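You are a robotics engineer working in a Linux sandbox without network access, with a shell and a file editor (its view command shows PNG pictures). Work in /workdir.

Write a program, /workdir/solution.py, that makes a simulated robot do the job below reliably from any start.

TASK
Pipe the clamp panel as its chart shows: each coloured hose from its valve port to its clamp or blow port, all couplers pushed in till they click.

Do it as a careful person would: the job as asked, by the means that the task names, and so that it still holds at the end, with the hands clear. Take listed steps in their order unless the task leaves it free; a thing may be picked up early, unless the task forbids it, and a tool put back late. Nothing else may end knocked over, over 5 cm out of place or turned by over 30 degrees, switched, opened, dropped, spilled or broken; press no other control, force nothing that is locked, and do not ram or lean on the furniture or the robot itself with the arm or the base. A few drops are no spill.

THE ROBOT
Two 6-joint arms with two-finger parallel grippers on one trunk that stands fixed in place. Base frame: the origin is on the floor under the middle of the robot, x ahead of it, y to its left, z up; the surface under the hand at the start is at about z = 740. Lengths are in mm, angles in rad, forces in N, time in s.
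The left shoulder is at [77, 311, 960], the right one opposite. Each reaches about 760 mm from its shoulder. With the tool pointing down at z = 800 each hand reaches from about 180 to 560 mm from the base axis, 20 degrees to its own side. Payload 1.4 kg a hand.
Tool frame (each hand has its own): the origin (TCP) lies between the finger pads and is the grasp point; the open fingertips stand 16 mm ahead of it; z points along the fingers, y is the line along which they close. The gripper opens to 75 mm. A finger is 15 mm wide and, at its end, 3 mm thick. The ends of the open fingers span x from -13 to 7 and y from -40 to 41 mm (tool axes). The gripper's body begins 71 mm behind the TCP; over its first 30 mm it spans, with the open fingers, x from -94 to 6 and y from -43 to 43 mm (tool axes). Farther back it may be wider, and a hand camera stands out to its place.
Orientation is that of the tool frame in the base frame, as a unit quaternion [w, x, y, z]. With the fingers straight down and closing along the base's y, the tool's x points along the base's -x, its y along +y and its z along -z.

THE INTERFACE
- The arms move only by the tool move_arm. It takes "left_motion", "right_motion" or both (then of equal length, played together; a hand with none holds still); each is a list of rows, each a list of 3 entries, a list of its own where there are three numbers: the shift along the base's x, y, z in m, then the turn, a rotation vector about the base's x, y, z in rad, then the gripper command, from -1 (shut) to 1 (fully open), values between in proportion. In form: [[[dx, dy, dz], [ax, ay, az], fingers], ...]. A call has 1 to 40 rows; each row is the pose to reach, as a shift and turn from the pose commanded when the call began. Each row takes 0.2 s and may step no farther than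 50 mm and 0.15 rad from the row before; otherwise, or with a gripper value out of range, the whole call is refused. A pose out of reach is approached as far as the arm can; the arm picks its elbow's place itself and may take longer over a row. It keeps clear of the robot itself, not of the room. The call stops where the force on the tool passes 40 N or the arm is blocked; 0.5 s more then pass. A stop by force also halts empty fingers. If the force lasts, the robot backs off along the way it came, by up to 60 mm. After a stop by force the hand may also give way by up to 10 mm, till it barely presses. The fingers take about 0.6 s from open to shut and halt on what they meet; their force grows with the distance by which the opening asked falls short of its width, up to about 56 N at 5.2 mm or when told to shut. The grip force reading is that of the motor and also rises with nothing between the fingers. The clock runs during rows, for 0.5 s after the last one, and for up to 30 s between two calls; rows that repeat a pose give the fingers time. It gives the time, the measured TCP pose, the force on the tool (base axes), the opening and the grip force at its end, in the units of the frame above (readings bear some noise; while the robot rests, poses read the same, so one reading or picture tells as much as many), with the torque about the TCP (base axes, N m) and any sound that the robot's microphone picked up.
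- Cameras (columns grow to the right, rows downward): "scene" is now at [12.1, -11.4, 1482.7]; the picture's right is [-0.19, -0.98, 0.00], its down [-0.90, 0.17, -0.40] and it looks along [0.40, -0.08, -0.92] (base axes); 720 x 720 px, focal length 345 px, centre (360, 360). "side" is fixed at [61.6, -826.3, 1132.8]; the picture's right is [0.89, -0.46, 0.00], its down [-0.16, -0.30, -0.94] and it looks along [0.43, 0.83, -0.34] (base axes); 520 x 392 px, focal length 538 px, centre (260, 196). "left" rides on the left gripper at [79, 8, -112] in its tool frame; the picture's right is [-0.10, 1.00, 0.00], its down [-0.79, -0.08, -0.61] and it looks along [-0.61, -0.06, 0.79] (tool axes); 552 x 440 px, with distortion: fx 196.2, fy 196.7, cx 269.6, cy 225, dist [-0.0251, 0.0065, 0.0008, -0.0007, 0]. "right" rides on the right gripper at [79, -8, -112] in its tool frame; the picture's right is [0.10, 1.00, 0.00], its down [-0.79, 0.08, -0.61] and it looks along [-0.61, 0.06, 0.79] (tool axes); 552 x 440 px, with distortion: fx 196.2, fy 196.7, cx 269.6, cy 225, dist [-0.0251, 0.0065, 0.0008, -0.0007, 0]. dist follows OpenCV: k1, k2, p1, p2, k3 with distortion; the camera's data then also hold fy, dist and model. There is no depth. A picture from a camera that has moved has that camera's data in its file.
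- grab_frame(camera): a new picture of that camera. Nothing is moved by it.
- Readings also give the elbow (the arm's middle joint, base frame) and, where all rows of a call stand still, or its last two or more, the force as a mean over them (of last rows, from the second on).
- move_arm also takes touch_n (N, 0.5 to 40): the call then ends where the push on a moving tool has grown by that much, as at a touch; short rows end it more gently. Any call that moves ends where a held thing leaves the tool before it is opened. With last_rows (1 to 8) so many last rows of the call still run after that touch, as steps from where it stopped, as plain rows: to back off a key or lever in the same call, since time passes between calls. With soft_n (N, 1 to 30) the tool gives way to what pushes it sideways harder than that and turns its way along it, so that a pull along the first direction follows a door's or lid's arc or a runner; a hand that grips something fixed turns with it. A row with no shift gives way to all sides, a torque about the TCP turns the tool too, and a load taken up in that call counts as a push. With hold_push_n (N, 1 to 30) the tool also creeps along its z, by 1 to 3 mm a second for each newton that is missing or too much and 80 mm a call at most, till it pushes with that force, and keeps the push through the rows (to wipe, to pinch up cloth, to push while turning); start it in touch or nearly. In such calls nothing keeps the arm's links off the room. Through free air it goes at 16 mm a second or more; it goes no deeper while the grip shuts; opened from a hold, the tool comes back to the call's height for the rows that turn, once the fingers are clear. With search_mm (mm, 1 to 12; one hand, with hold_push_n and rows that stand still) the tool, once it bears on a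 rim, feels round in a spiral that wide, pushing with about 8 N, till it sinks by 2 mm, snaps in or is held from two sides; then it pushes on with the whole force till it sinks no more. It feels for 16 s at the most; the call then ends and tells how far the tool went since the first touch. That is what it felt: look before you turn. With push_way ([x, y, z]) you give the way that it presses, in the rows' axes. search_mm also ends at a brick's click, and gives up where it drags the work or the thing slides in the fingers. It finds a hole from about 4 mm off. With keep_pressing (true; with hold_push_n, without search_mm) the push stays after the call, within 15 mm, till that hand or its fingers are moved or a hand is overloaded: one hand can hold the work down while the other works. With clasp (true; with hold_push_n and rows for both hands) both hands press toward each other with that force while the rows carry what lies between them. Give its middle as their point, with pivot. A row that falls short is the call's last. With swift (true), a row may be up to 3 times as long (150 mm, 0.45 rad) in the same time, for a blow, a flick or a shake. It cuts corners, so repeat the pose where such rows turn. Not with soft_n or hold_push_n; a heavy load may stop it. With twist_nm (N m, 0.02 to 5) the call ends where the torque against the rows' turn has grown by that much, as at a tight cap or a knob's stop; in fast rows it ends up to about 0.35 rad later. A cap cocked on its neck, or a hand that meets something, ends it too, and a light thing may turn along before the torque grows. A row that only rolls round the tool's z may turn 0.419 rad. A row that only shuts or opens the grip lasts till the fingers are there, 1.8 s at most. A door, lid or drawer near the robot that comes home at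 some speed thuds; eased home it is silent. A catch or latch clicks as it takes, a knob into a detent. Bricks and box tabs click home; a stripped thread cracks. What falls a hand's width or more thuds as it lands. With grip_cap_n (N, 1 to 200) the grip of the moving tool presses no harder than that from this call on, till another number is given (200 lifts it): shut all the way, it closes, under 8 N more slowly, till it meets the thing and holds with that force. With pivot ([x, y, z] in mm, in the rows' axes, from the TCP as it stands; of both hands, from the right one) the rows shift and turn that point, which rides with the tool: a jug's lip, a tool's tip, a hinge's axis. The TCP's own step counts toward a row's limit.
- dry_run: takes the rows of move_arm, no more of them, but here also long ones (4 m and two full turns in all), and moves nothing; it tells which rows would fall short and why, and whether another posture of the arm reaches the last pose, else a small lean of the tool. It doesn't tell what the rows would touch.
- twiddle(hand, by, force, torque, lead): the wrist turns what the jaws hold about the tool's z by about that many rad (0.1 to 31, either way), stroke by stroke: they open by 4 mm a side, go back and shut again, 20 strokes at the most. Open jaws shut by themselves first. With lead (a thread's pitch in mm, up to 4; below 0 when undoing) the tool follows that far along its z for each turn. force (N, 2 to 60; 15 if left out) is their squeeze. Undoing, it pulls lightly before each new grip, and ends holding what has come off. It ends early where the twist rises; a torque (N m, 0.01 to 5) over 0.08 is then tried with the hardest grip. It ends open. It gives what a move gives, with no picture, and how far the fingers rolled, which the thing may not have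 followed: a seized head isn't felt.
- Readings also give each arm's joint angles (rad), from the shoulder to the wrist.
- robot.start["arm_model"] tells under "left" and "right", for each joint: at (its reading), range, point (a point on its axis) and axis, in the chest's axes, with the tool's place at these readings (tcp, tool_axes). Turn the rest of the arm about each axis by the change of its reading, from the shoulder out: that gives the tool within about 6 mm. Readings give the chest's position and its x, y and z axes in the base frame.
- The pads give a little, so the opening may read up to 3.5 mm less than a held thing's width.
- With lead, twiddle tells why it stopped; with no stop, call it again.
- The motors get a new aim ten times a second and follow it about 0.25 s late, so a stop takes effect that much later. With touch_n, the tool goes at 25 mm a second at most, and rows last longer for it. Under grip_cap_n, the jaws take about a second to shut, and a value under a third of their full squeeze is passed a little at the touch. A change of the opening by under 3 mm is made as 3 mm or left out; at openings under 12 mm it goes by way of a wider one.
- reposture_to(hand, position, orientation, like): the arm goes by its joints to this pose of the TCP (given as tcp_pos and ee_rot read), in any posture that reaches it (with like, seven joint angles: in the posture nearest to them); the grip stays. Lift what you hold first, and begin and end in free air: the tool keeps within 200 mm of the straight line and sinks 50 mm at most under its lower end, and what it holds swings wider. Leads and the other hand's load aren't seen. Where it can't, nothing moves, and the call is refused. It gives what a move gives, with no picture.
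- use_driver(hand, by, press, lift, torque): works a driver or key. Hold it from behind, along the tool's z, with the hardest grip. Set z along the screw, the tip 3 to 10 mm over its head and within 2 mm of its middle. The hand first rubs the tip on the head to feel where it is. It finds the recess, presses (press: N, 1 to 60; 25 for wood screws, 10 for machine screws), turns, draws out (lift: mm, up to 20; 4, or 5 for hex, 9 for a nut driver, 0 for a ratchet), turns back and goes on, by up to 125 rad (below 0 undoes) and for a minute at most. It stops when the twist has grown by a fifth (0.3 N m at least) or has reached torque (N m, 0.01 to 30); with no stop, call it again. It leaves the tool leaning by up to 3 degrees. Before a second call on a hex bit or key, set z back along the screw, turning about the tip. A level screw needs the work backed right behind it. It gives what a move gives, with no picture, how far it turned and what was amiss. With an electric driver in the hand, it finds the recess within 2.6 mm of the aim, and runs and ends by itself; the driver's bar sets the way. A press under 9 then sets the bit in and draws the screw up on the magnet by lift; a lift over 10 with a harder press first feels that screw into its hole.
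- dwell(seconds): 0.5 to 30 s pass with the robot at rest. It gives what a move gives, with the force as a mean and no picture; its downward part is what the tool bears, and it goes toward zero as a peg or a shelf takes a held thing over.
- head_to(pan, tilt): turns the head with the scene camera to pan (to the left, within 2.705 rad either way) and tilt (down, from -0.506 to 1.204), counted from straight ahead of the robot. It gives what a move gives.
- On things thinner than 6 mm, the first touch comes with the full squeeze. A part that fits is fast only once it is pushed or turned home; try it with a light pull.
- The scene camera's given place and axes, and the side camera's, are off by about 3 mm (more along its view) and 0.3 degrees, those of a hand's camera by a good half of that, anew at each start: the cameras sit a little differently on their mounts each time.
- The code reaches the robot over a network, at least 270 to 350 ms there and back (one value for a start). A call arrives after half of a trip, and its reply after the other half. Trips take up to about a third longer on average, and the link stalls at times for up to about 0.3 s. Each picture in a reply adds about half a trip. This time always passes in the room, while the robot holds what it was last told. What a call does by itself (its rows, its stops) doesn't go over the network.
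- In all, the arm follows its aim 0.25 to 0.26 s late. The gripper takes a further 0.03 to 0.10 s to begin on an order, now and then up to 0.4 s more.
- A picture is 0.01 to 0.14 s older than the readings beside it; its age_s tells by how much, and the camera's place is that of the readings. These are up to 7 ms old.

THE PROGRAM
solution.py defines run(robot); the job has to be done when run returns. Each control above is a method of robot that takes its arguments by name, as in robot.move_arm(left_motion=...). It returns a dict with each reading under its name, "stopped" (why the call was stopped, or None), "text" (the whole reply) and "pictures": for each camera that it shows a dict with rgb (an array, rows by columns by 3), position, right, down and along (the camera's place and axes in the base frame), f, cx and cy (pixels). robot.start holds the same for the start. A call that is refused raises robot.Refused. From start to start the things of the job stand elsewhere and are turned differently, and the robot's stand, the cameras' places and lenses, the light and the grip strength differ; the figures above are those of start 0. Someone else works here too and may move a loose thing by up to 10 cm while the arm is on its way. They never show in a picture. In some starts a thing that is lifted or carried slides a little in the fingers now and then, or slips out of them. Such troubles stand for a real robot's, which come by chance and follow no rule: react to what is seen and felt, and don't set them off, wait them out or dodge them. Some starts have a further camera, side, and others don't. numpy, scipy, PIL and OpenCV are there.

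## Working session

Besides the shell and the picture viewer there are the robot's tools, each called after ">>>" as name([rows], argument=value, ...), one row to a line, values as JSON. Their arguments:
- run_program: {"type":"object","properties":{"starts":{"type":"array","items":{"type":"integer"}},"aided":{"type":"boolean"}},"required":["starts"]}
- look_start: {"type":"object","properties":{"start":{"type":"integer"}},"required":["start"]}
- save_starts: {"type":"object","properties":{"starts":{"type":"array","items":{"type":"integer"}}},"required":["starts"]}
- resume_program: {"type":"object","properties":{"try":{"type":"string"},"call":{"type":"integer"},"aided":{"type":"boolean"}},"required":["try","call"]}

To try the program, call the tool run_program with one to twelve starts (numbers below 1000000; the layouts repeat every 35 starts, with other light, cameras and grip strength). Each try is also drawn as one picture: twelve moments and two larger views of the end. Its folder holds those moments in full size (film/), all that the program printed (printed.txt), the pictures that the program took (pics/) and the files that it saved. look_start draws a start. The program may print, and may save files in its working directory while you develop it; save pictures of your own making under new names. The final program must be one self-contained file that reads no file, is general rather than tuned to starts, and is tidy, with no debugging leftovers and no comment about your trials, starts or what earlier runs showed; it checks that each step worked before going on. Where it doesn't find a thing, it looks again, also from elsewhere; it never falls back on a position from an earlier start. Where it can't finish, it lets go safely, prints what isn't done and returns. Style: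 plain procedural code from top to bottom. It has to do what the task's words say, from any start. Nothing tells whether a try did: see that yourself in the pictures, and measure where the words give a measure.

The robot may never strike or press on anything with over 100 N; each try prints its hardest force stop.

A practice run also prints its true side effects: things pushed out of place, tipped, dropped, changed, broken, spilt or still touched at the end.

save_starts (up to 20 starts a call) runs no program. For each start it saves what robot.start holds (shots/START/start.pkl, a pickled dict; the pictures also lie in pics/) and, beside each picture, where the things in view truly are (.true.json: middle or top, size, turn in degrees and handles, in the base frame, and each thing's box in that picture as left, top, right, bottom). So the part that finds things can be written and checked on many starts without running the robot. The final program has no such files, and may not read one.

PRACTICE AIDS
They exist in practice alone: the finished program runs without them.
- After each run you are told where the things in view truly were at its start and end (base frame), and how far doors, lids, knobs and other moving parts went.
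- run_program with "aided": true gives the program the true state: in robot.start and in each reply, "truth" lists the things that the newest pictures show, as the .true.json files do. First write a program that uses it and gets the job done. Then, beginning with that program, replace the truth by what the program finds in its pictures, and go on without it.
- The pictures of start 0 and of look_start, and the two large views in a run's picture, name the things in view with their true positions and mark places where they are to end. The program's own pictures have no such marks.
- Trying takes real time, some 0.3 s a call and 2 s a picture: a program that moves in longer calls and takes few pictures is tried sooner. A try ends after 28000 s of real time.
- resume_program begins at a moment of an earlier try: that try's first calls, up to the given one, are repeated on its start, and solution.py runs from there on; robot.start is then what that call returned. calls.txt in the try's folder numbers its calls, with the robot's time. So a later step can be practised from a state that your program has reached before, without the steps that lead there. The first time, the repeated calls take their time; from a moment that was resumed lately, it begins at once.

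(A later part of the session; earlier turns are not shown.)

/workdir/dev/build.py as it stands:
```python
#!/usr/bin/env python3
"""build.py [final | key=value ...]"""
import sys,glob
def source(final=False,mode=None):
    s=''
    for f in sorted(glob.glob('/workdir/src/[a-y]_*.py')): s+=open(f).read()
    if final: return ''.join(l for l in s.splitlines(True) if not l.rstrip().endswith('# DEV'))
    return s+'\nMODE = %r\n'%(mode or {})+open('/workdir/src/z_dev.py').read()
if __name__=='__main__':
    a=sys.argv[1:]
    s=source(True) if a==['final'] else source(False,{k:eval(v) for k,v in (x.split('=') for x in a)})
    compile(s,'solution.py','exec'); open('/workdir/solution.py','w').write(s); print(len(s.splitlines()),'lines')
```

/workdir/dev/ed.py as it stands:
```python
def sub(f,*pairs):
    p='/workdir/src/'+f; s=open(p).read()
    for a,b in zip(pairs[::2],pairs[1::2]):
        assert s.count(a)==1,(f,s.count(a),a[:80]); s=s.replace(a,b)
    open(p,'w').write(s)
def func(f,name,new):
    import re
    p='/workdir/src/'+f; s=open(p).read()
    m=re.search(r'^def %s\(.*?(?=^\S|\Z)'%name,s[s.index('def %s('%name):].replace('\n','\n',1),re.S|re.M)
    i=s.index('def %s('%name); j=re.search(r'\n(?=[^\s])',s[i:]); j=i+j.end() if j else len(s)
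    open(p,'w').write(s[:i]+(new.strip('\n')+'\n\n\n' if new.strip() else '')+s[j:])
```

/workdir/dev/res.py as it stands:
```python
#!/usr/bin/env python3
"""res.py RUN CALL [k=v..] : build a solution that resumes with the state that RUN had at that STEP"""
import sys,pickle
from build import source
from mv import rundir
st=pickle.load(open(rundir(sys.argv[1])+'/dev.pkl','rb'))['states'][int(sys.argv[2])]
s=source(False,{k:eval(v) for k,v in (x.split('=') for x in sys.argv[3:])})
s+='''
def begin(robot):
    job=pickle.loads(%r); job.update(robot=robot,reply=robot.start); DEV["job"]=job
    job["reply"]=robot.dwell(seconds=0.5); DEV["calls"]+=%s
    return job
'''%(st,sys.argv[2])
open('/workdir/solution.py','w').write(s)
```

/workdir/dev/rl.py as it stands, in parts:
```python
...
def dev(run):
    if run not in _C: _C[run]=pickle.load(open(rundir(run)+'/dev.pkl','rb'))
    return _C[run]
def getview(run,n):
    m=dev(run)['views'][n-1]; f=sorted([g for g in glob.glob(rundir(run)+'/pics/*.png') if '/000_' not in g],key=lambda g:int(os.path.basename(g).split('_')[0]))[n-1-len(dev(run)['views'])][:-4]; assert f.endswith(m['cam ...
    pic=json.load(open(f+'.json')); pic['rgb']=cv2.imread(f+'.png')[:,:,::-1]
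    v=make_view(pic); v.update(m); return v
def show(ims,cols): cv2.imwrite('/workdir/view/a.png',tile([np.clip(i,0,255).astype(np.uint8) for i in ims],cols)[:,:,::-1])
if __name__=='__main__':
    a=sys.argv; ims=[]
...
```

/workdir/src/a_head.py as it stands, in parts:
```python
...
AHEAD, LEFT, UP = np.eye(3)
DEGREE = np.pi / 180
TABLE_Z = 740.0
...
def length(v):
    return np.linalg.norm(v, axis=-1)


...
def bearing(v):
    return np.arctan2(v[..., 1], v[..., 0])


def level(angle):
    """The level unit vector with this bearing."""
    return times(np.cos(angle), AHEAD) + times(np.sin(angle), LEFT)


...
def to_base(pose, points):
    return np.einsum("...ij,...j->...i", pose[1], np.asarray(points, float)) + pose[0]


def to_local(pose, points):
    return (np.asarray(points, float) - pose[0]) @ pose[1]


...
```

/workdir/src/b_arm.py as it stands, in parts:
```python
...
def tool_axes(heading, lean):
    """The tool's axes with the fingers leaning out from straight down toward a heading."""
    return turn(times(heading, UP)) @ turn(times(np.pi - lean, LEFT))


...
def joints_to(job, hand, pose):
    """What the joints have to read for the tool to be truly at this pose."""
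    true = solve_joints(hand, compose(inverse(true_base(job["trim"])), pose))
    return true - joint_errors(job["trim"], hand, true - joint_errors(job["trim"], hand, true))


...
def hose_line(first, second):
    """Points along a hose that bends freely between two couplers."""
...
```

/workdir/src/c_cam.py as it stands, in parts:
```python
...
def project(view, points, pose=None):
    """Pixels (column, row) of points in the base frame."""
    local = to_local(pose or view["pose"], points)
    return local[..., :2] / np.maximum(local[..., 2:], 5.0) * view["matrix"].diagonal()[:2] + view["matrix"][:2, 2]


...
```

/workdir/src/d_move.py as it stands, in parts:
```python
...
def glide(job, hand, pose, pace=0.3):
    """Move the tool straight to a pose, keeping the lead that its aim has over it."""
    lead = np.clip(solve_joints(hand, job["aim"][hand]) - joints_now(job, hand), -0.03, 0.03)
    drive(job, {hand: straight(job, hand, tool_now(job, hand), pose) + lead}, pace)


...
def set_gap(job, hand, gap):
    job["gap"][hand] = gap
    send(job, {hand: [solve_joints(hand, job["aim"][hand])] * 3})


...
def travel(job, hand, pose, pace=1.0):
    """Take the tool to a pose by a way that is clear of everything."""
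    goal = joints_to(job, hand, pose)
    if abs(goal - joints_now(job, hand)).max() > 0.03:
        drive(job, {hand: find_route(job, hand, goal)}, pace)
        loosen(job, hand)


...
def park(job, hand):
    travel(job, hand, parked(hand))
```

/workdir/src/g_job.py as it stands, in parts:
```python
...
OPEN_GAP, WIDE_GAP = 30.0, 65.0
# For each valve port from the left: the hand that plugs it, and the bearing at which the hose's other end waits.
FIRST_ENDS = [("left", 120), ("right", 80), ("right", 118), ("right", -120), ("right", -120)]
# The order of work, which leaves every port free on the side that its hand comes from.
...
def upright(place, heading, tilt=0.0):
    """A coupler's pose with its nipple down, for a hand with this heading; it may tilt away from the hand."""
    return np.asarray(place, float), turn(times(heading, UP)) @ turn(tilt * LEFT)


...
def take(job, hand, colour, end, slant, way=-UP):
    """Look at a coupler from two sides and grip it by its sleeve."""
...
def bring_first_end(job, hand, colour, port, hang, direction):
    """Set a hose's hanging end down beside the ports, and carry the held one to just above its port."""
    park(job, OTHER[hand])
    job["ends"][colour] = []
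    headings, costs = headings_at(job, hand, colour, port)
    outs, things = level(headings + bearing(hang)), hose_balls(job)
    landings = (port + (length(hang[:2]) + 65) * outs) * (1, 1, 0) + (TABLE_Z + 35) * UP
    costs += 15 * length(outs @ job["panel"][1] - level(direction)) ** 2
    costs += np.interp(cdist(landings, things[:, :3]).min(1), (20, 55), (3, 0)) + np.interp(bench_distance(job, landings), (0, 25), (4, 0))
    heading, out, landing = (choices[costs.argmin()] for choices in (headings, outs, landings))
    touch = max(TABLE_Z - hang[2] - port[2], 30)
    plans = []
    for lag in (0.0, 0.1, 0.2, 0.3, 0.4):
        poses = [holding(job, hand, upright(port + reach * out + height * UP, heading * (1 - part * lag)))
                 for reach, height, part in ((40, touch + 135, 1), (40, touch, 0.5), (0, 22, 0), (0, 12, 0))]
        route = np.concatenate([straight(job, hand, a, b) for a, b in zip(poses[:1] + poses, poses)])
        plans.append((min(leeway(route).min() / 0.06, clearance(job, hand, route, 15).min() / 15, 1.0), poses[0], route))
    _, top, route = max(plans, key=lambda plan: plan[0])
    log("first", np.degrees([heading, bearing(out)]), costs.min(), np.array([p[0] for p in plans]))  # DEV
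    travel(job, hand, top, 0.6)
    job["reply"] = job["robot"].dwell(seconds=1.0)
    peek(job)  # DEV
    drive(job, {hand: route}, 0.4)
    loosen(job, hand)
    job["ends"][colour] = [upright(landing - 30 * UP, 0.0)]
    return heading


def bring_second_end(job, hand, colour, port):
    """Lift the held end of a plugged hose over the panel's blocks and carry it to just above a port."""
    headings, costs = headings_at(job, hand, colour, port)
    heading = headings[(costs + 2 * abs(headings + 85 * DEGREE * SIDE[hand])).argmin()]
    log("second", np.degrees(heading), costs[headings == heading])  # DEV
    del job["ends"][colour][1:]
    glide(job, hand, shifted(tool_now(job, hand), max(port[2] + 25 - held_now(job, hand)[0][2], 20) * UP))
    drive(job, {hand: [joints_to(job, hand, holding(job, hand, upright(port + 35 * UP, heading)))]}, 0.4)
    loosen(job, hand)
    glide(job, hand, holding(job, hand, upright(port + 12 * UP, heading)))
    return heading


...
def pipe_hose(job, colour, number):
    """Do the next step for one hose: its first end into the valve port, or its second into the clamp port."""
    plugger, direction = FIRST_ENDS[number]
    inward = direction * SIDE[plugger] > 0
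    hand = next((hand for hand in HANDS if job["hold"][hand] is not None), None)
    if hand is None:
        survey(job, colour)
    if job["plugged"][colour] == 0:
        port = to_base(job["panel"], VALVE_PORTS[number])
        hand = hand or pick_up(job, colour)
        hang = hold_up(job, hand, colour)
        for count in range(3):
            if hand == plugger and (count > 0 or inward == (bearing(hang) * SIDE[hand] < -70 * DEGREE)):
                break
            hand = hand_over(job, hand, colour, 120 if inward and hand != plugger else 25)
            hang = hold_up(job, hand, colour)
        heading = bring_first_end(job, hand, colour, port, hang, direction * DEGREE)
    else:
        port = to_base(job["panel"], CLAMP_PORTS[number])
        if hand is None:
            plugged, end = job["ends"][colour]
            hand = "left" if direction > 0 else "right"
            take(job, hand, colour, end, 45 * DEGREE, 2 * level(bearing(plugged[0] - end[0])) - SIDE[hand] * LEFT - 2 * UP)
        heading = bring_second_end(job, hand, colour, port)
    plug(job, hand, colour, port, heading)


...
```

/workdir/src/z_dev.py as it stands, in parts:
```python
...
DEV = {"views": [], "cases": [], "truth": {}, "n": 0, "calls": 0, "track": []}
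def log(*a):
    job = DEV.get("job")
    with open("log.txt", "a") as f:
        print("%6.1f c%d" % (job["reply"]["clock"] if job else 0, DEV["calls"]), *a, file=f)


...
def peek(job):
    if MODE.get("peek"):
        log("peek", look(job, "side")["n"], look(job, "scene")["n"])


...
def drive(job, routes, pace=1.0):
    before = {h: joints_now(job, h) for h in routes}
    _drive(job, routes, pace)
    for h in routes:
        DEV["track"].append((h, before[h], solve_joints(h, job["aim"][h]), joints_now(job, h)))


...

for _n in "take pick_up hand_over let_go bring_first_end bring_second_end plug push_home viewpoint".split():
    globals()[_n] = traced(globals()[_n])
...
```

>>> run_program(starts=[65,43,41], aided=true)

```text
start 65: the program ran to its end; ended at 720 s after 383 calls; force stops 0; side effects: none; picture: runs/031_start65/film.png
truly, at the start (base frame, mm): red air hose middle [366.0, -309.0, 745.0]; red coupler middle [506.0, -301.0, 748.0], turned -88.0 degrees; red coupler middle [226.0, -310.0, 748.0], turned -88.0 degrees; blue air hose middle [330.0, 139.0, 745.0]; blue coupler middle [470.0, 142.0, 748.0], turned -87.0 degrees; blue coupler middle [190.0, 127.0, 748.0], turned -87.0 degrees; yellow air hose middle [313.0, -265.0, 745.0]; yellow coupler middle [453.0, -268.0, 748.0], turned -93.0 degrees; yellow coupler middle [173.0, -253.0, 748.0], turned -93.0 degrees; green air hose middle [348.0, 259.0, 745.0]; green coupler middle [488.0, 269.0, 748.0], turned -84.0 degrees; green coupler middle [209.0, 242.0, 748.0], turned -84.0 degrees; black air hose middle [325.0, 188.0, 745.0]; black coupler middle [465.0, 180.0, 748.0], turned -92.0 degrees; black coupler middle [185.0, 189.0, 748.0], turned -92.0 degrees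; black knurled nut middle [320.0, -505.0, 748.0], turned -90.0 degrees
truly, at the end (base frame, mm): red air hose middle [366.0, -309.0, 745.0]; red coupler middle [506.0, -301.0, 748.0], turned -88.0 degrees; red coupler middle [226.0, -310.0, 748.0], turned -88.0 degrees; blue air hose middle [297.0, -11.0, 862.0]; blue coupler middle [370.0, -15.0, 795.0], turned -150.0 degrees; blue coupler middle [230.0, -2.0, 794.0], turned 133.0 degrees; yellow air hose middle [299.0, -57.0, 863.0]; yellow coupler middle [230.0, -60.0, 794.0], turned -7.0 degrees; yellow coupler middle [370.0, -60.0, 794.0], turned 21.0 degrees; green air hose middle [301.0, -102.0, 860.0]; green coupler middle [370.0, -105.0, 795.0], turned -63.0 degrees; green coupler middle [230.0, -118.0, 794.0], turned -18.0 degrees; black air hose middle [304.0, -168.0, 848.0]; black coupler middle [370.0, -150.0, 794.0], turned -62.0 degrees; black coupler middle [243.0, -192.0, 768.0], turned -79.0 degrees; black knurled nut middle [320.0, -505.0, 748.0], turned -90.0 degrees
plugged {'red': 0, 'blue': 2, 'yellow': 2, 'green': 2, 'black': 1} clock 709.2

start 43: the program ran to its end; ended at 823 s after 414 calls; force stops 0; side effects: none; picture: runs/031_start43/film.png
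truly, at the start (base frame, mm): red air hose middle [348.0, -211.0, 745.0]; red coupler middle [482.0, -169.0, 748.0], turned -74.0 degrees; red coupler middle [213.0, -246.0, 748.0], turned -74.0 degrees; blue air hose middle [434.0, 331.0, 745.0]; blue coupler middle [574.0, 319.0, 748.0], turned -94.0 degrees; blue coupler middle [294.0, 328.0, 748.0], turned -89.0 degrees; yellow air hose middle [345.0, -108.0, 745.0]; yellow coupler middle [485.0, -100.0, 748.0], turned -89.0 degrees; yellow coupler middle [205.0, -107.0, 748.0], turned -89.0 degrees; green air hose middle [393.0, 396.0, 745.0]; green coupler middle [533.0, 398.0, 748.0], turned -88.0 degrees; green coupler middle [253.0, 386.0, 748.0], turned -88.0 degrees; black air hose middle [334.0, 262.0, 748.0]; black coupler middle [464.0, 211.0, 756.0], turned -111.0 degrees; black coupler middle [201.0, 304.0, 748.0], turned -110.0 degrees; black knurled nut middle [290.0, -355.0, 748.0], turned -90.0 degrees
truly, at the end (base frame, mm): red air hose middle [348.0, -211.0, 745.0]; red coupler middle [482.0, -169.0, 748.0], turned -74.0 degrees; red coupler middle [213.0, -246.0, 748.0], turned -74.0 degrees; blue air hose middle [343.0, 131.0, 860.0]; blue coupler middle [420.0, 135.0, 794.0], turned -169.0 degrees; blue coupler middle [280.0, 148.0, 794.0], turned 98.0 degrees; yellow air hose middle [346.0, 91.0, 863.0]; yellow coupler middle [280.0, 90.0, 795.0], turned 8.0 degrees; yellow coupler middle [420.0, 90.0, 794.0], turned 18.0 degrees; green air hose middle [351.0, 47.0, 860.0]; green coupler middle [420.0, 45.0, 794.0], turned -26.0 degrees; green coupler middle [280.0, 32.0, 795.0], turned -18.0 degrees; black air hose middle [357.0, -10.0, 854.0]; black coupler middle [420.0,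 0.0, 794.0], turned -8.0 degrees; black coupler middle [306.0, -9.0, 768.0], turned -140.0 degrees; geared spindle middle [306.0, -435.0, 780.0], turned -90.0 degrees
plugged {'red': 0, 'blue': 2, 'yellow': 2, 'green': 2, 'black': 1} clock 817.2

start 41: the program ran to its end; ended at 1009 s after 498 calls; force stops 0; side effects: none; picture: runs/031_start41/film.png
truly, at the start (base frame, mm): red air hose middle [354.0, -354.0, 745.0]; red coupler middle [494.0, -362.0, 748.0], turned -95.0 degrees; red coupler middle [215.0, -337.0, 748.0], turned -95.0 degrees; blue air hose middle [373.0, 140.0, 745.0]; blue coupler middle [513.0, 133.0, 748.0], turned -91.0 degrees; blue coupler middle [233.0, 138.0, 748.0], turned -91.0 degrees; yellow air hose middle [361.0, -274.0, 745.0]; yellow coupler middle [501.0, -277.0, 748.0], turned -93.0 degrees; yellow coupler middle [222.0, -262.0, 748.0], turned -93.0 degrees; green air hose middle [451.0, 246.0, 748.0]; green coupler middle [583.0, 199.0, 748.0], turned -105.0 degrees; green coupler middle [320.0, 297.0, 748.0], turned -116.0 degrees; black air hose middle [407.0, 230.0, 745.0]; black coupler middle [538.0, 280.0, 748.0], turned -65.0 degrees; black coupler middle [276.0, 180.0, 748.0], turned -72.0 degrees; black knurled nut middle [370.0, -505.0, 748.0], turned -90.0 degrees
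truly, at the end (base frame, mm): red air hose middle [349.0, 33.0, 861.0]; red coupler middle [420.0, 30.0, 795.0], turned -127.0 degrees; red coupler middle [280.0, 52.0, 794.0], turned -159.0 degrees; blue air hose middle [348.0, -10.0, 862.0]; blue coupler middle [420.0, -15.0, 795.0], turned -146.0 degrees; blue coupler middle [280.0, -2.0, 794.0], turned 147.0 degrees; yellow air hose middle [349.0, -55.0, 863.0]; yellow coupler middle [280.0, -60.0, 794.0], turned 13.0 degrees; yellow coupler middle [420.0, -60.0, 795.0], turned 21.0 degrees; green air hose middle [349.0, -102.0, 861.0]; green coupler middle [420.0, -105.0, 794.0], turned -79.0 degrees; green coupler middle [280.0, -118.0, 795.0], turned 5.0 degrees; black air hose middle [352.0, -153.0, 861.0]; black coupler middle [420.0, -150.0, 794.0], turned -56.0 degrees; black coupler middle [280.0, -172.0, 794.0], turned -50.0 degrees; black knurled nut middle [290.0, -505.0, 748.0], turned -90.0 degrees
plugged {'red': 2, 'blue': 2, 'yellow': 2, 'green': 2, 'black': 2} clock 1006.1
```

```bash
cd /workdir/dev && cat > ls_ <<'E'
#!/bin/bash
/workdir/dev/lg $1 3000 | grep "arch\|TROUBLE\|first \[\|STEP\|grip\|text\|Error" | cut -c1-130
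E
chmod +x ls_; for s in 65 43 41; do echo "=== $s"; ./ls_ 31.$s | grep -v "grip 1[45]"; done
```

```text
=== 65
  48.2 c24 STEP blue 0
  79.5 c43 arch [ 131.8    1.3 -109.5] 1.0
 123.0 c64 arch [ 93.7  72.2 -99. ] 38.0
 128.3 c65 first [58.  95.7] 1.5793778535320693 [1. 1. 1. 1. 1.]
 172.7 c88 STEP yellow 0
 208.3 c107 arch [ 132.7    9.8 -106.7] 4.0
 213.6 c108 first [110.  114.2] 0.07452179620214601 [1. 1. 1. 1. 1.]
 265.9 c134 STEP yellow 1
 328.3 c168 STEP blue 1
 384.9 c199 STEP green 0
 416.6 c218 arch [ 132.8   -8.5 -108.7] -4.0
 460.8 c239 arch [-21.8  86.7 -80.5] 104.0
 466.0 c240 first [ 106.  -149.9] 9.076992464137852 [1. 1. 1. 1. 1.]
 513.9 c263 STEP green 1
 576.5 c296 STEP black 0
 607.9 c315 arch [ 131.    10.7 -108.5] 5.0
 654.1 c336 arch [-20.7  87.5 -79.3] 103.0
 659.3 c337 first [  94.  -162.7] 11.152452218209483 [1. 1. 1. 1. 1.]
 709.2 c361 STEP black 1
 709.2 c365 TROUBLE the right hand can't get at the black coupler
 709.2 c367 STEP black 1
 709.2 c371 TROUBLE the right hand can't get at the black coupler
 709.2 c373 STEP black 1
 709.2 c377 TROUBLE the right hand can't get at the black coupler
=== 43
  50.2 c24 STEP blue 0
  84.7 c43 arch [ 124.7   40.4 -114.6] 18.0
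 137.5 c64 arch [  82.    80.8 -103. ] 45.0
 142.7 c65 first [18.  62.6] 1.5847054188665308 [0.3 0.3 0.3 0.3 0.3]
 194.3 c91 STEP yellow 0
 230.0 c110 arch [ 128.9   26.6 -106.9] 12.0
 235.4 c111 first [106.  117.7] 0.0004913304043844083 [1. 1. 1. 1. 1.]
 288.7 c138 STEP yellow 1
 351.9 c170 STEP blue 1
 414.6 c202 STEP green 0
 448.3 c221 arch [ 121.9   42.8 -114.3] 19.0
 497.0 c242 arch [-19.8  95.8 -73.4] 102.0
 502.4 c243 first [ 122.  -136.4] 4.885125116034095 [-2.4  1.   1.   1.   1. ]
 556.4 c268 STEP green 1
 623.9 c305 STEP black 0
 656.5 c324 arch [ 124.3   28.9 -113.2] 13.0
 702.5 c345 arch [-4.2  4.2 -0.2] 135.0
 707.9 c346 first [ 106.  -119.5] 0.0014467518451824852 [1. 1. 1. 1. 1.]
 763.0 c372 STEP black 1
 782.1 c384 TROUBLE stopped in row 3 (right hand): the held thing left the tool; the commanded pose is now the measured one
 788.5 c387 STEP black 1
 807.2 c399    grip 0.0 39.1 [-0.9 -1.  33. ] [18.9  0.  28.2] [-0.1  1.   0.2] 0.4
 807.2 c399 TROUBLE the right hand doesn't hold a coupler
 817.2 c404 STEP black 1
 817.2 c408 TROUBLE the right hand can't get at the black coupler
=== 41
  50.2 c24 STEP blue 0
  85.7 c43 arch [ 131.6   12.2 -108.4] 5.0
 136.9 c64 arch [  92.6   72.5 -100.1] 38.0
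 142.5 c65 first [58.  96.1] 1.1833448880752917 [1. 1. 1. 1. 1.]
 187.1 c87 STEP yellow 0
 219.8 c106 arch [ 132.9    4.2 -110.4] 2.0
 225.6 c107 first [110.  111.8] 0.1721487533476488 [1. 1. 1. 1. 1.]
 274.8 c130 STEP yellow 1
 339.1 c163 STEP blue 1
 401.6 c195 STEP green 0
 436.6 c214 arch [ 129.2   27.  -107.7] 12.0
 481.4 c235 arch [-24.6  95.9 -77. ] 104.0
 487.1 c236 first [ 106.  -149.6] 7.889556409633581 [0.5 1.  1.  1.  1. ]
 535.2 c257 STEP green 1
 604.9 c295 STEP black 0
 639.7 c314 arch [ 130.5    6.5 -110. ] 3.0
 686.4 c335 arch [-23.   87.  -74.2] 105.0
 692.0 c336 first [ 102.  -153.2] 8.948860708826084 [-0.6  1.   1.   1.   1. ]
 738.7 c356 STEP black 1
 805.4 c391 STEP red 0
 838.6 c410 arch [ 134.     3.5 -111.6] 2.0
 882.4 c431 arch [-26.  -93.9 -80.1] -105.0
 887.9 c432 first [-114.   140.5] 2.0227352221409296 [1. 1. 1. 1. 1.]
 939.4 c457 STEP red 1
```

```bash
cd /workdir/dev && for s in 65 43 41; do ./lg 31.$s 3000 | grep "survey\|grip" | grep -A1 "33.5\|34.5" | grep -v "^--" | sed 's/.*c[0-9]* //; s/(([^)]*), ([^)]*)), //' | cut -c1-120; echo; done; grep peek ../runs/031_start65/log.txt | tail -2;  grep peek ../runs/031_start43/log.txt | tail -8
```

```text
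survey yellow [(([-18.1, 191.5,   1.1]), ([ 0.3, -0.7,  0.7]))]
   grip 14.8 50.4 [ 0.2 -0.5 33.1] [18.9  0.  28.2] [ 0.2 -0.6 -0.7] -5.5
survey blue [(([ 52.1, 220.5,  -0.2]), ([ 0.2, -0.1,  1. ]))]
   grip 15.0 50.4 [ 0.3  0.2 31.9] [18.9  0.  28.2] [ 0.3 -0.9 -0.2] -4.7
survey green [(([ -41.5, -155.3,    0.4]), ([0.1, 0.2, 1. ]))]
   grip 14.8 50.4 [-1.5 -0.4 30.9] [15.7  0.  31.4] [ 0.1  1.  -0.2] -1.0
survey black [(([ -52.9, -131.3,    8.4]), ([-0.2, -0. ,  1. ]))]
survey black [(([ -52.9, -131.3,    8.4]), ([-0.2, -0. ,  1. ]))]
survey black [(([ -52.9, -131.3,    8.4]), ([-0.2, -0. ,  1. ]))]
survey red [(([ -94. , -250.8,    8. ]), ([1., 0., 0.]))]

survey yellow [(([-10.3, 169.3,   0.4]), ([ 0.2, -0.5,  0.8]))]
   grip 14.4 50.7 [ 0.7  0.2 33.3] [18.9  0.  28.2] [ 0.3 -0.8 -0.6] -5.4
survey blue [(([151.4, 198.6,   0.1]), ([ 0.2, -0.2,  0.9]))]
   grip 15.1 51.2 [ 0.8 -0.2 32.4] [18.9  0.  28.2] [ 0.1 -1.  -0.3] -3.9
survey green [(([ -37.3, -155.4,    0.1]), ([ 0.3, -0.1,  0.9]))]
   grip 15.0 50.8 [-0.9  0.8 32.5] [18.9  0.  28.2] [ 0.6  0.8 -0.1] -4.6
survey black [(([ -36.8, -109.4,    8.4]), ([-0.2, -0.1,  1. ]))]
survey black [(([ -23. , -111.4,    8. ]), ([-0.2, -0.2,  1. ]))]
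   grip 0.0 39.1 [-0.9 -1.  33. ] [18.9  0.  28.2] [-0.1  1.   0.2] 0.4
survey black [(([-41.3, -96.8,   8.3]), ([-0.1, -0.1,  1. ]))]
survey red [(([-156.1, -341.8,    8. ]), ([1. , 0.3, 0. ]))]

survey yellow [(([-10.3, 194.7,   1.1]), ([ 0.2, -0.7,  0.7]))]
   grip 14.8 50.3 [-0.5 -0.1 31.5] [18.9  0.  28.2] [ 0.2 -0.7 -0.7] -5.5
survey blue [(([ 50.1, 219.6,  -0.3]), ([ 0.2, -0.1,  1. ]))]
   grip 14.8 56.0 [ 0.2 -0.7 32.4] [18.9  0.  28.2] [ 0.3 -0.9 -0.2] -4.6
survey green [(([ -58.1, -120.1,   40.6]), ([ 0.3, -0.3,  0.9]))]
   grip 14.8 55.7 [ 0.6  0.1 31.8] [18.9  0.  28.2] [0.5 0.9 0.2] -2.5
survey black [(([ -40.3, -143.4,    8.2]), ([-0.1, -0.3,  0.9]))]
   grip 14.4 56.2 [-1.4  0.9 31.3] [14.2  0.  37.8] [0.2 0.9 0.3] 7.5
survey red [(([-50.4, 199.9,   0.5]), ([ 0.2, -0. ,  1. ]))]
   grip 14.8 56.2 [-0.1 -0.2 31.4] [18.9  0.  28.2] [ 0.3 -0.9 -0.1] -4.1
survey red [(([-70. , 112. ,  35.5]), ([0., 0., 1.]))]

 709.2 c379 peek 137 138
 709.2 c383 peek 142
 715.4 c350 peek 113 114
 763.0 c376 peek 122
 782.1 c386 peek 125 126
 788.5 c391 peek 130
 807.2 c401 peek 133 134
 817.2 c408 peek 138
 817.2 c410 peek 139 140
 817.2 c414 peek 144
```

```bash
cd /workdir/dev && cat > /tmp/p.py <<'E'
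from ed import *
sub('g_job.py','def bring_second_end(','''def swing_out(job, hand, colour, direction):
    """Take a hose that is plugged at one end lightly by its arch, and set the other end down at this bearing."""
    plugged, free = job["ends"][colour]
    crest = hose_line(plugged, free)[13]
    start = bearing((plugged[0] - free[0]) @ job["panel"][1])
    end = bearing(-level(direction))
    radius = max(length((crest - plugged[0])[:2]), 60)

    def pose(part, rise, lean):
        heading = start + part * (end - start) + bearing(job["panel"][1][:, 0])
        return np.r_[plugged[0][:2], crest[2] + rise] - (radius + 15 * part) * level(heading), tool_axes(heading, lean)

    job["gap"][hand] = 50.0
    travel(job, hand, pose(0, 70, 0))
    glide(job, hand, pose(0, -6, 0))
    set_gap(job, hand, 4.5)
    log("   grip hose", job["reply"][hand + "_finger_gap"], job["reply"][hand + "_gripper_force"], crest)  # DEV
    peek(job)  # DEV
    drive(job, {hand: [joints_to(job, hand, pose(*station)) for station in
                       [(0, 30, -0.3), (0.5, 30, -0.3), (1, 30, -0.3), (1, -20, -0.1)]]}, 0.3)
    peek(job)  # DEV
    set_gap(job, hand, OPEN_GAP)
    glide(job, hand, pose(1, 70, 0))
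    job["ends"][colour][1] = upright(np.r_[plugged[0][:2], TABLE_Z] + 170 * job["panel"][1] @ level(direction), 0.0)
    park(job, hand)


def bring_second_end(''',
'''            take(job, hand, colour, end, 45 * DEGREE, 2 *''','''            if length(level(bearing(end[0] - plugged[0])) @ job["panel"][1] - level(direction * DEGREE)) > 0.5:
                return swing_out(job, hand, colour, direction * DEGREE)
            take(job, hand, colour, end, 45 * DEGREE, 2 *''',
'[("left", 120), ("right", 80), ("right", 118), ("right", -120), ("right", -120)]','[("left", 100), ("right", 80), ("right", 118), ("right", -100), ("right", -100)]',
'costs += 15 * length(outs @ job["panel"][1] - level(direction)) ** 2','costs += 6 * length(outs @ job["panel"][1] - level(direction))')
sub('z_dev.py','plug push_home','swing_out plug push_home')
E
PYTHONPATH=. python3 /tmp/p.py && python3 res.py 31.65 361 truth=1 peek=1
```

```text
(no output)
```

>>> resume_program(try="031_start65", call=361, aided=true)

```text
start 65: the program ran to its end; ended at 1029 s after 172 calls; force stops 0; side effects: none; picture: runs/032_start65/film.png
truly, at the start (base frame, mm): red air hose middle [366.0, -309.0, 745.0]; red coupler middle [506.0, -301.0, 748.0], turned -88.0 degrees; red coupler middle [226.0, -310.0, 748.0], turned -88.0 degrees; blue air hose middle [330.0, 139.0, 745.0]; blue coupler middle [470.0, 142.0, 748.0], turned -87.0 degrees; blue coupler middle [190.0, 127.0, 748.0], turned -87.0 degrees; yellow air hose middle [313.0, -265.0, 745.0]; yellow coupler middle [453.0, -268.0, 748.0], turned -93.0 degrees; yellow coupler middle [173.0, -253.0, 748.0], turned -93.0 degrees; green air hose middle [348.0, 259.0, 745.0]; green coupler middle [488.0,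 269.0, 748.0], turned -84.0 degrees; green coupler middle [209.0, 242.0, 748.0], turned -84.0 degrees; black air hose middle [325.0, 188.0, 745.0]; black coupler middle [465.0, 180.0, 748.0], turned -92.0 degrees; black coupler middle [185.0, 189.0, 748.0], turned -92.0 degrees; black knurled nut middle [320.0, -505.0, 748.0], turned -90.0 degrees
truly, at the end (base frame, mm): red air hose middle [297.0, 33.0, 859.0]; red coupler middle [370.0, 30.0, 794.0], turned -138.0 degrees; red coupler middle [230.0, 52.0, 794.0], turned 172.0 degrees; blue air hose middle [297.0, -11.0, 862.0]; blue coupler middle [370.0, -15.0, 795.0], turned -150.0 degrees; blue coupler middle [230.0, -2.0, 794.0], turned 133.0 degrees; yellow air hose middle [299.0, -57.0, 863.0]; yellow coupler middle [230.0, -60.0, 794.0], turned -7.0 degrees; yellow coupler middle [370.0, -60.0, 794.0], turned 21.0 degrees; green air hose middle [301.0, -102.0, 860.0]; green coupler middle [370.0, -105.0, 795.0], turned -63.0 degrees; green coupler middle [230.0, -118.0, 794.0], turned -18.0 degrees; black air hose middle [298.0, -151.0, 859.0]; black coupler middle [370.0, -150.0, 795.0], turned -62.0 degrees; black coupler middle [230.0, -172.0, 794.0], turned -14.0 degrees; black knurled nut middle [320.0, -505.0, 748.0], turned -90.0 degrees
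plugged {'red': 2, 'blue': 2, 'yellow': 2, 'green': 2, 'black': 2} clock 1027.1
```

```bash
cd /workdir/dev && ./lq 32 | grep -v "case held\|peek [0-9]*$\| take \|pick_up\|look"
```

```text
 710.5 c362 STEP black 1
 710.5 c365 survey black [(([ 70. , -90. ,  33.5]), ([0., 0., 1.])), (([ -52.9, -131.3,    8.4]), ([-0.2, -0. ,  1. ]))]
 710.5 c366 swing_out right black
 719.6 c369    grip hose 5.8 7.5 [ 288.  -175.2  872.3]
 719.6 c371 peek 5 6
 731.2 c375 peek 7 8
 740.2 c378 STEP black 1
 740.2 c381 survey black [(([ 70. , -90. ,  33.5]), ([0., 0., 1.])), (([  27.8, -250.8,    0.7]), ([-0.2,  0.4,  0.9]))]
 758.1 c390    grip 14.8 50.2 [ 0.6  0.1 32.6] [18.9  0.  28.2] [ 0.1  0.9 -0.4] -4.0
 758.1 c390 second 102.0 [0.4]
 766.8 c393 plug right black
 786.0 c406    push 14 reached 8.1 [ 0.3 -2.2] true (([  0. ,   0. , -11.5]), 1) F [0.1, 1.6, 12.8]
 787.6 c407    push 18 reached 10.2 [ 0.7 -2.8] true (([  0. ,   0. , -14.5]), 1) F [2.0, 2.6, 14.0]
 802.7 c412 STEP red 0
 802.7 c415 survey red [(([ 226. , -241.8,    8. ]), ([-1.,  0.,  0.])), (([ -94.7, -251.3,    8. ]), ([1. , 0.2, 0. ]))]
 818.6 c424    grip 14.5 50.1 [-0.9 -0.7 32.4] [19.5  0.  27.8] [-0. -0. -1.] 1.0
 833.9 c431 arch [ 130.6  -12.4 -109.5] -5.0
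 833.9 c431 hand_over right red
 850.7 c439    grip 14.8 49.9 [-0.8 -0.9 30.7] [23.4  0.  21.6] [ 0.7 -0.7  0.1] -38.4
 876.7 c452 arch [-28.7 -93.9 -77.4] -107.0
 881.9 c453 first [-114.  139.] 3.980222507423505 [1. 1. 1. 1. 1.]
 890.0 c457 peek 33 34
 894.6 c458 plug left red
 918.5 c474    push 14 reached 9.1 [-3.5  3.7] true (([-0. ,  1. , -9.5]), 2) F [1.1, -0.2, 17.7]
 920.3 c475    push 18 reached 12.3 [-5.   5.3] true (([ -0. ,   1. , -12.5]), 2) F [0.2, -0.8, 22.1]
 937.2 c480 STEP red 1
 937.2 c483 survey red [(([70. , 90. , 33.5]), ([0., 0., 1.])), (([-45.8, 207.8,  -0.4]), ([ 0.2, -0. ,  1. ]))]
 937.2 c484 swing_out left red
 946.8 c487    grip hose 5.5 10.2 [320.3  99.7 864.1]
 946.8 c489 peek 45 46
 955.6 c492 peek 47 48
 964.6 c495 STEP red 1
 964.6 c498 survey red [(([70. , 90. , 33.5]), ([0., 0., 1.])), (([ 34.5, 250.9,  -0.2]), ([-0.1, -0.2,  1. ]))]
 981.9 c507    grip 15.0 50.2 [ 0.6  0.6 32.9] [18.9  0.  28.2] [ 0.1 -1.  -0.2] -4.7
 981.9 c507 second -106.0 [0.]
 990.7 c510 plug left red
1010.4 c523    push 14 reached 9.2 [-3.7  3.2] true (([  0. ,   0. , -11.5]), 1) F [0.7, -2.6, 14.5]
1012.1 c524    push 18 reached 12.1 [-6.2  5.4] true (([  0. ,   0. , -14.5]), 1) F [0.3, -5.1, 13.6]
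1027.1 c532 survey red [(([70. , 90. , 33.5]), ([0., 0., 1.])), (([-70. , 112. ,  35.5]), ([0., 0., 1.]))]
```

```bash
cd /workdir/dev && python3 rl.py 32 5,7,45,47 2 && python3 build.py truth=1
```

```text
1287 lines
```

View /workdir/view/a.png

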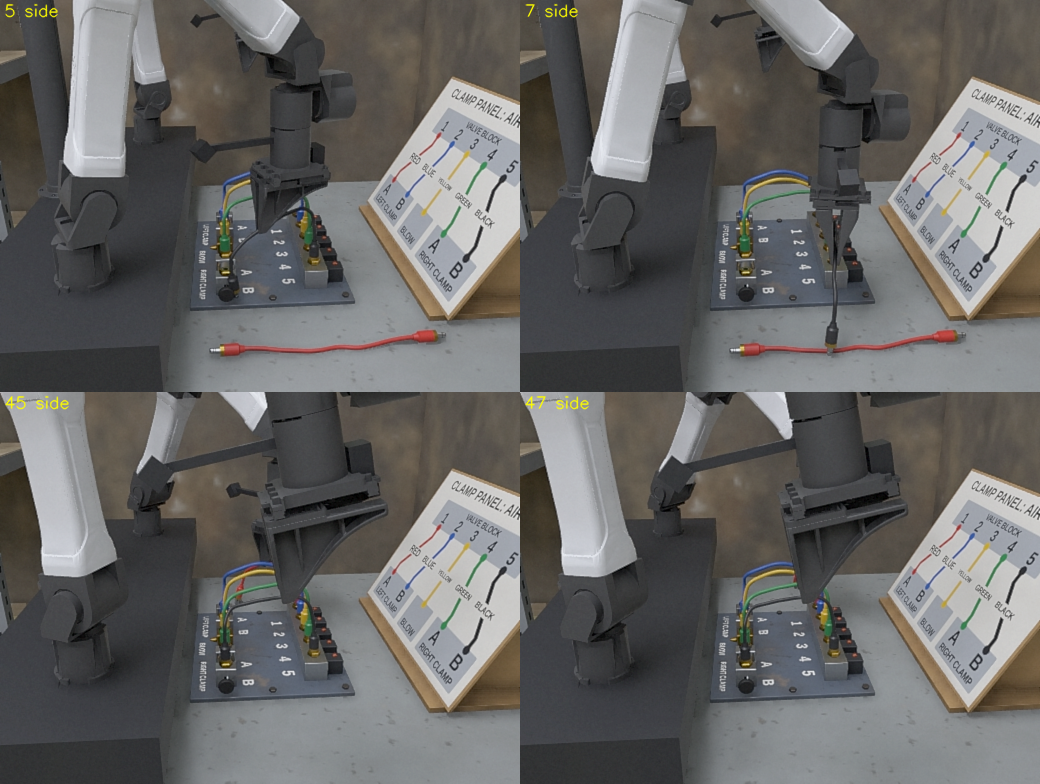

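```bash
cd /workdir/dev && cat > ds.py <<'E'
from rl import *
import rl
RUNS=['29','30.30','30.8','30.6','30.31','31.65','31.43','31.41','32']
def cases(kind,colour=None,runs=None):
    return [(r,c) for r in runs or RUNS for c in dev(r)['cases'] if c['kind']==kind and (colour is None or c['colour']==colour) and c['true'] is not None]
def crop(v,p,half=45,size=200,gamma=.75,marks=()):
    c=project(v,p); s=v['matrix'][0,0]/max(to_local(v['pose'],p)[2],20)*half
    M=np.array([[size/2/s,0,size/2-c[0]*size/2/s],[0,size/2/s,size/2-c[1]*size/2/s]])
    im=cv2.warpAffine((255*(v['rgb']/255)**gamma).astype(np.uint8),M,(size,size),flags=cv2.INTER_CUBIC)
    for P,col in marks:
        for q in project(v,np.atleast_2d(P)): cv2.circle(im,tuple(int(x) for x in np.clip(M@np.r_[q,1],-999,999)),1,col,-1)
    return im
if __name__=='__main__':
    kind=sys.argv[1]; ims=[]
    L=cases(kind,sys.argv[2] if sys.argv[2]!='all' else None); n=int(sys.argv[3])
    for r,c in L[::max(1,len(L)//n)][:n]:
        for k in c['views']:
            v=getview(r,k); im=crop(v,to_base(c['true'],20*UP),marks=[(c['true'][0],(255,0,255))])
            cv2.putText(im,'%s %d %s'%(r,k,v['camera'][0]),(2,12),0,.4,(255,255,0),1); ims.append(im)
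    show(ims,int(sys.argv[4]))
E
python3 ds.py held all 20 8; cp ../view/a.png ../view/b.png; python3 ds.py held black 16 8; cp ../view/a.png ../view/c.png; python3 ds.py free black 16 8
```

```text
(no output)
```

View /workdir/view/b.png

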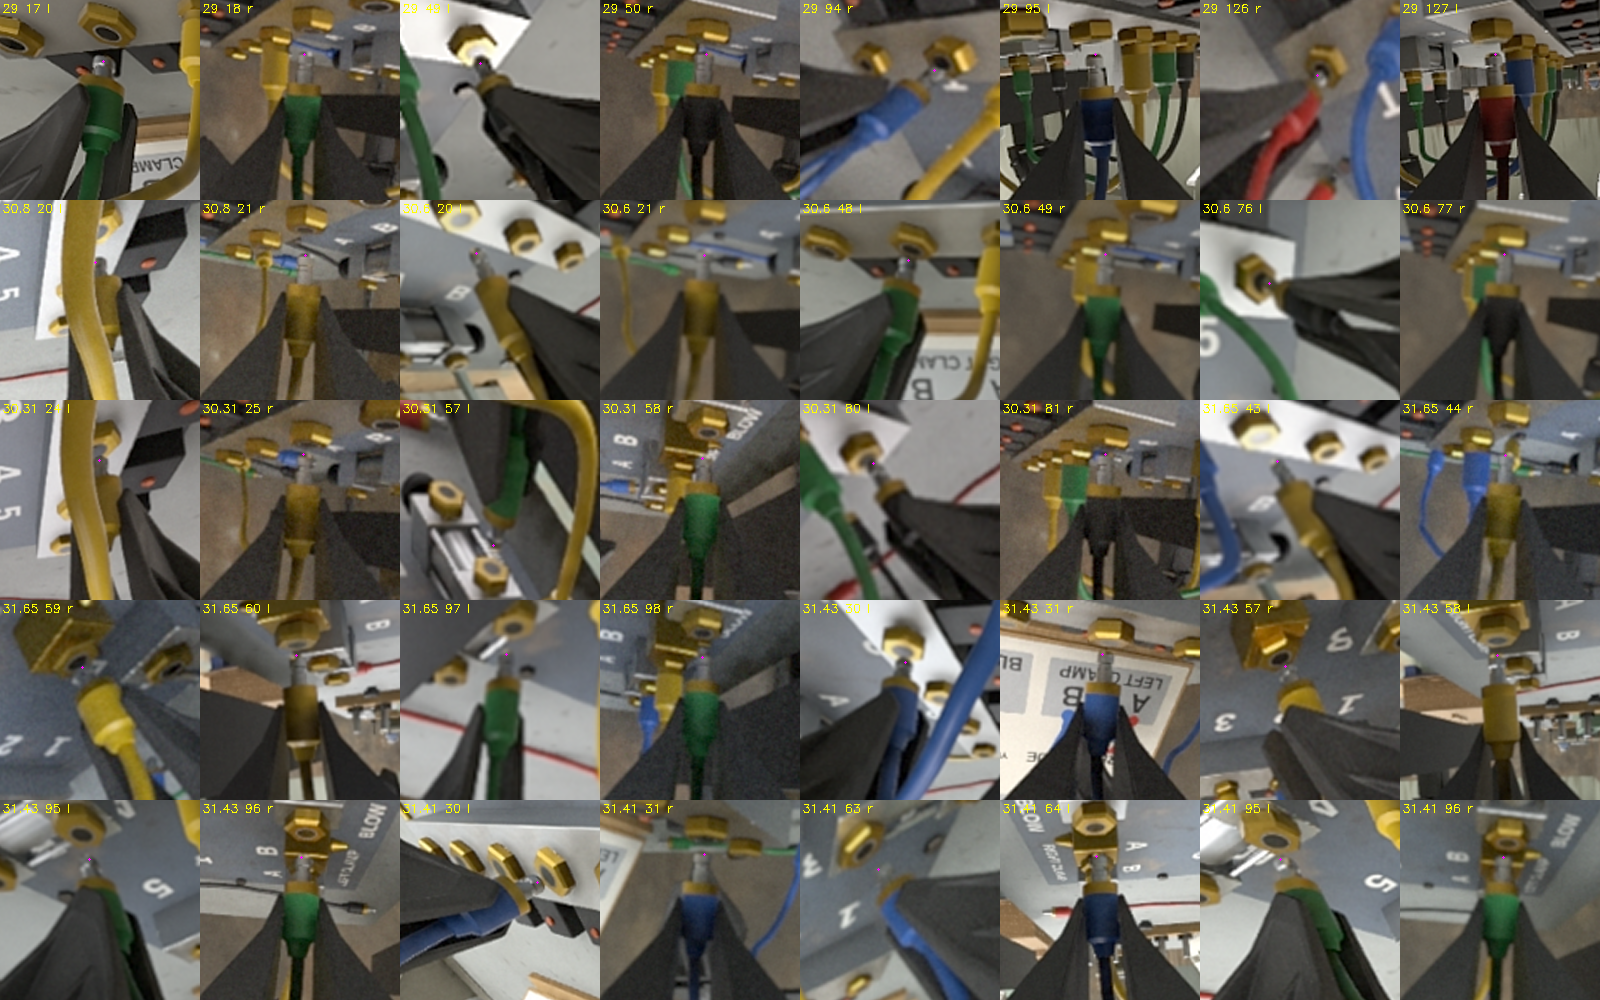

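View /workdir/view/a.png

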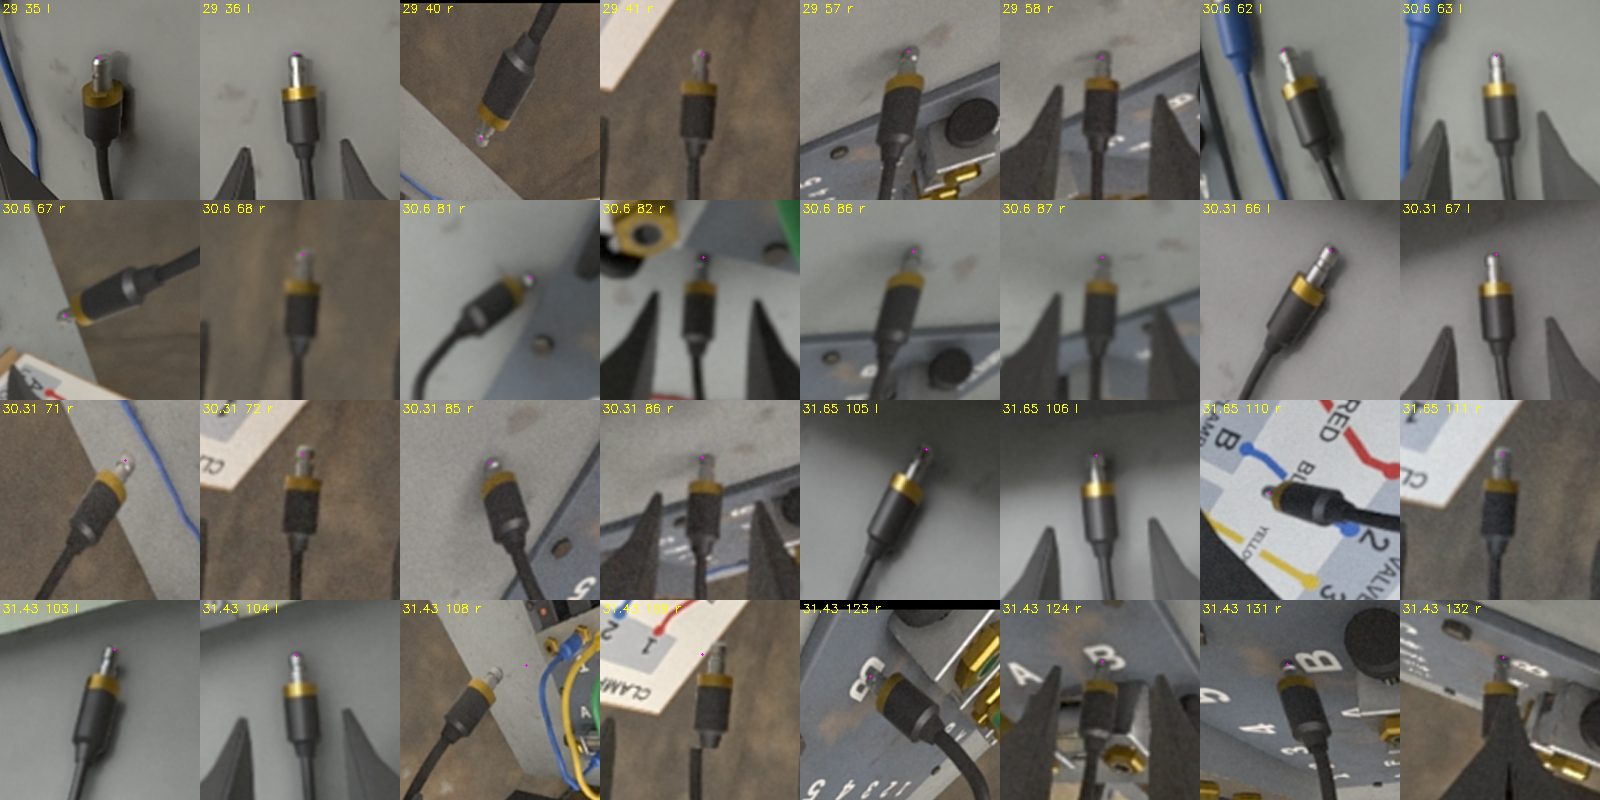

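```bash
cd /workdir/dev && python3 - <<'E'
from ds import *
L=cases('survey','black',['31.65'])
print([c['views'] for r,c in L], [c['views'] for r,c in cases('hang','black',['31.65'])], cases('survey',None,['31.65'])[0][1]['views'])
E
python3 rl.py 31.65 12,13,14,101,102,103 3; cp ../view/a.png ../view/b.png; python3 ds.py hang black 10 6
```

```text
[[101, 102, 103], [121, 122, 123], [127, 128, 129], [133, 134, 135]] [[107, 108, 109], [112, 113, 114]] [12, 13, 14]
```

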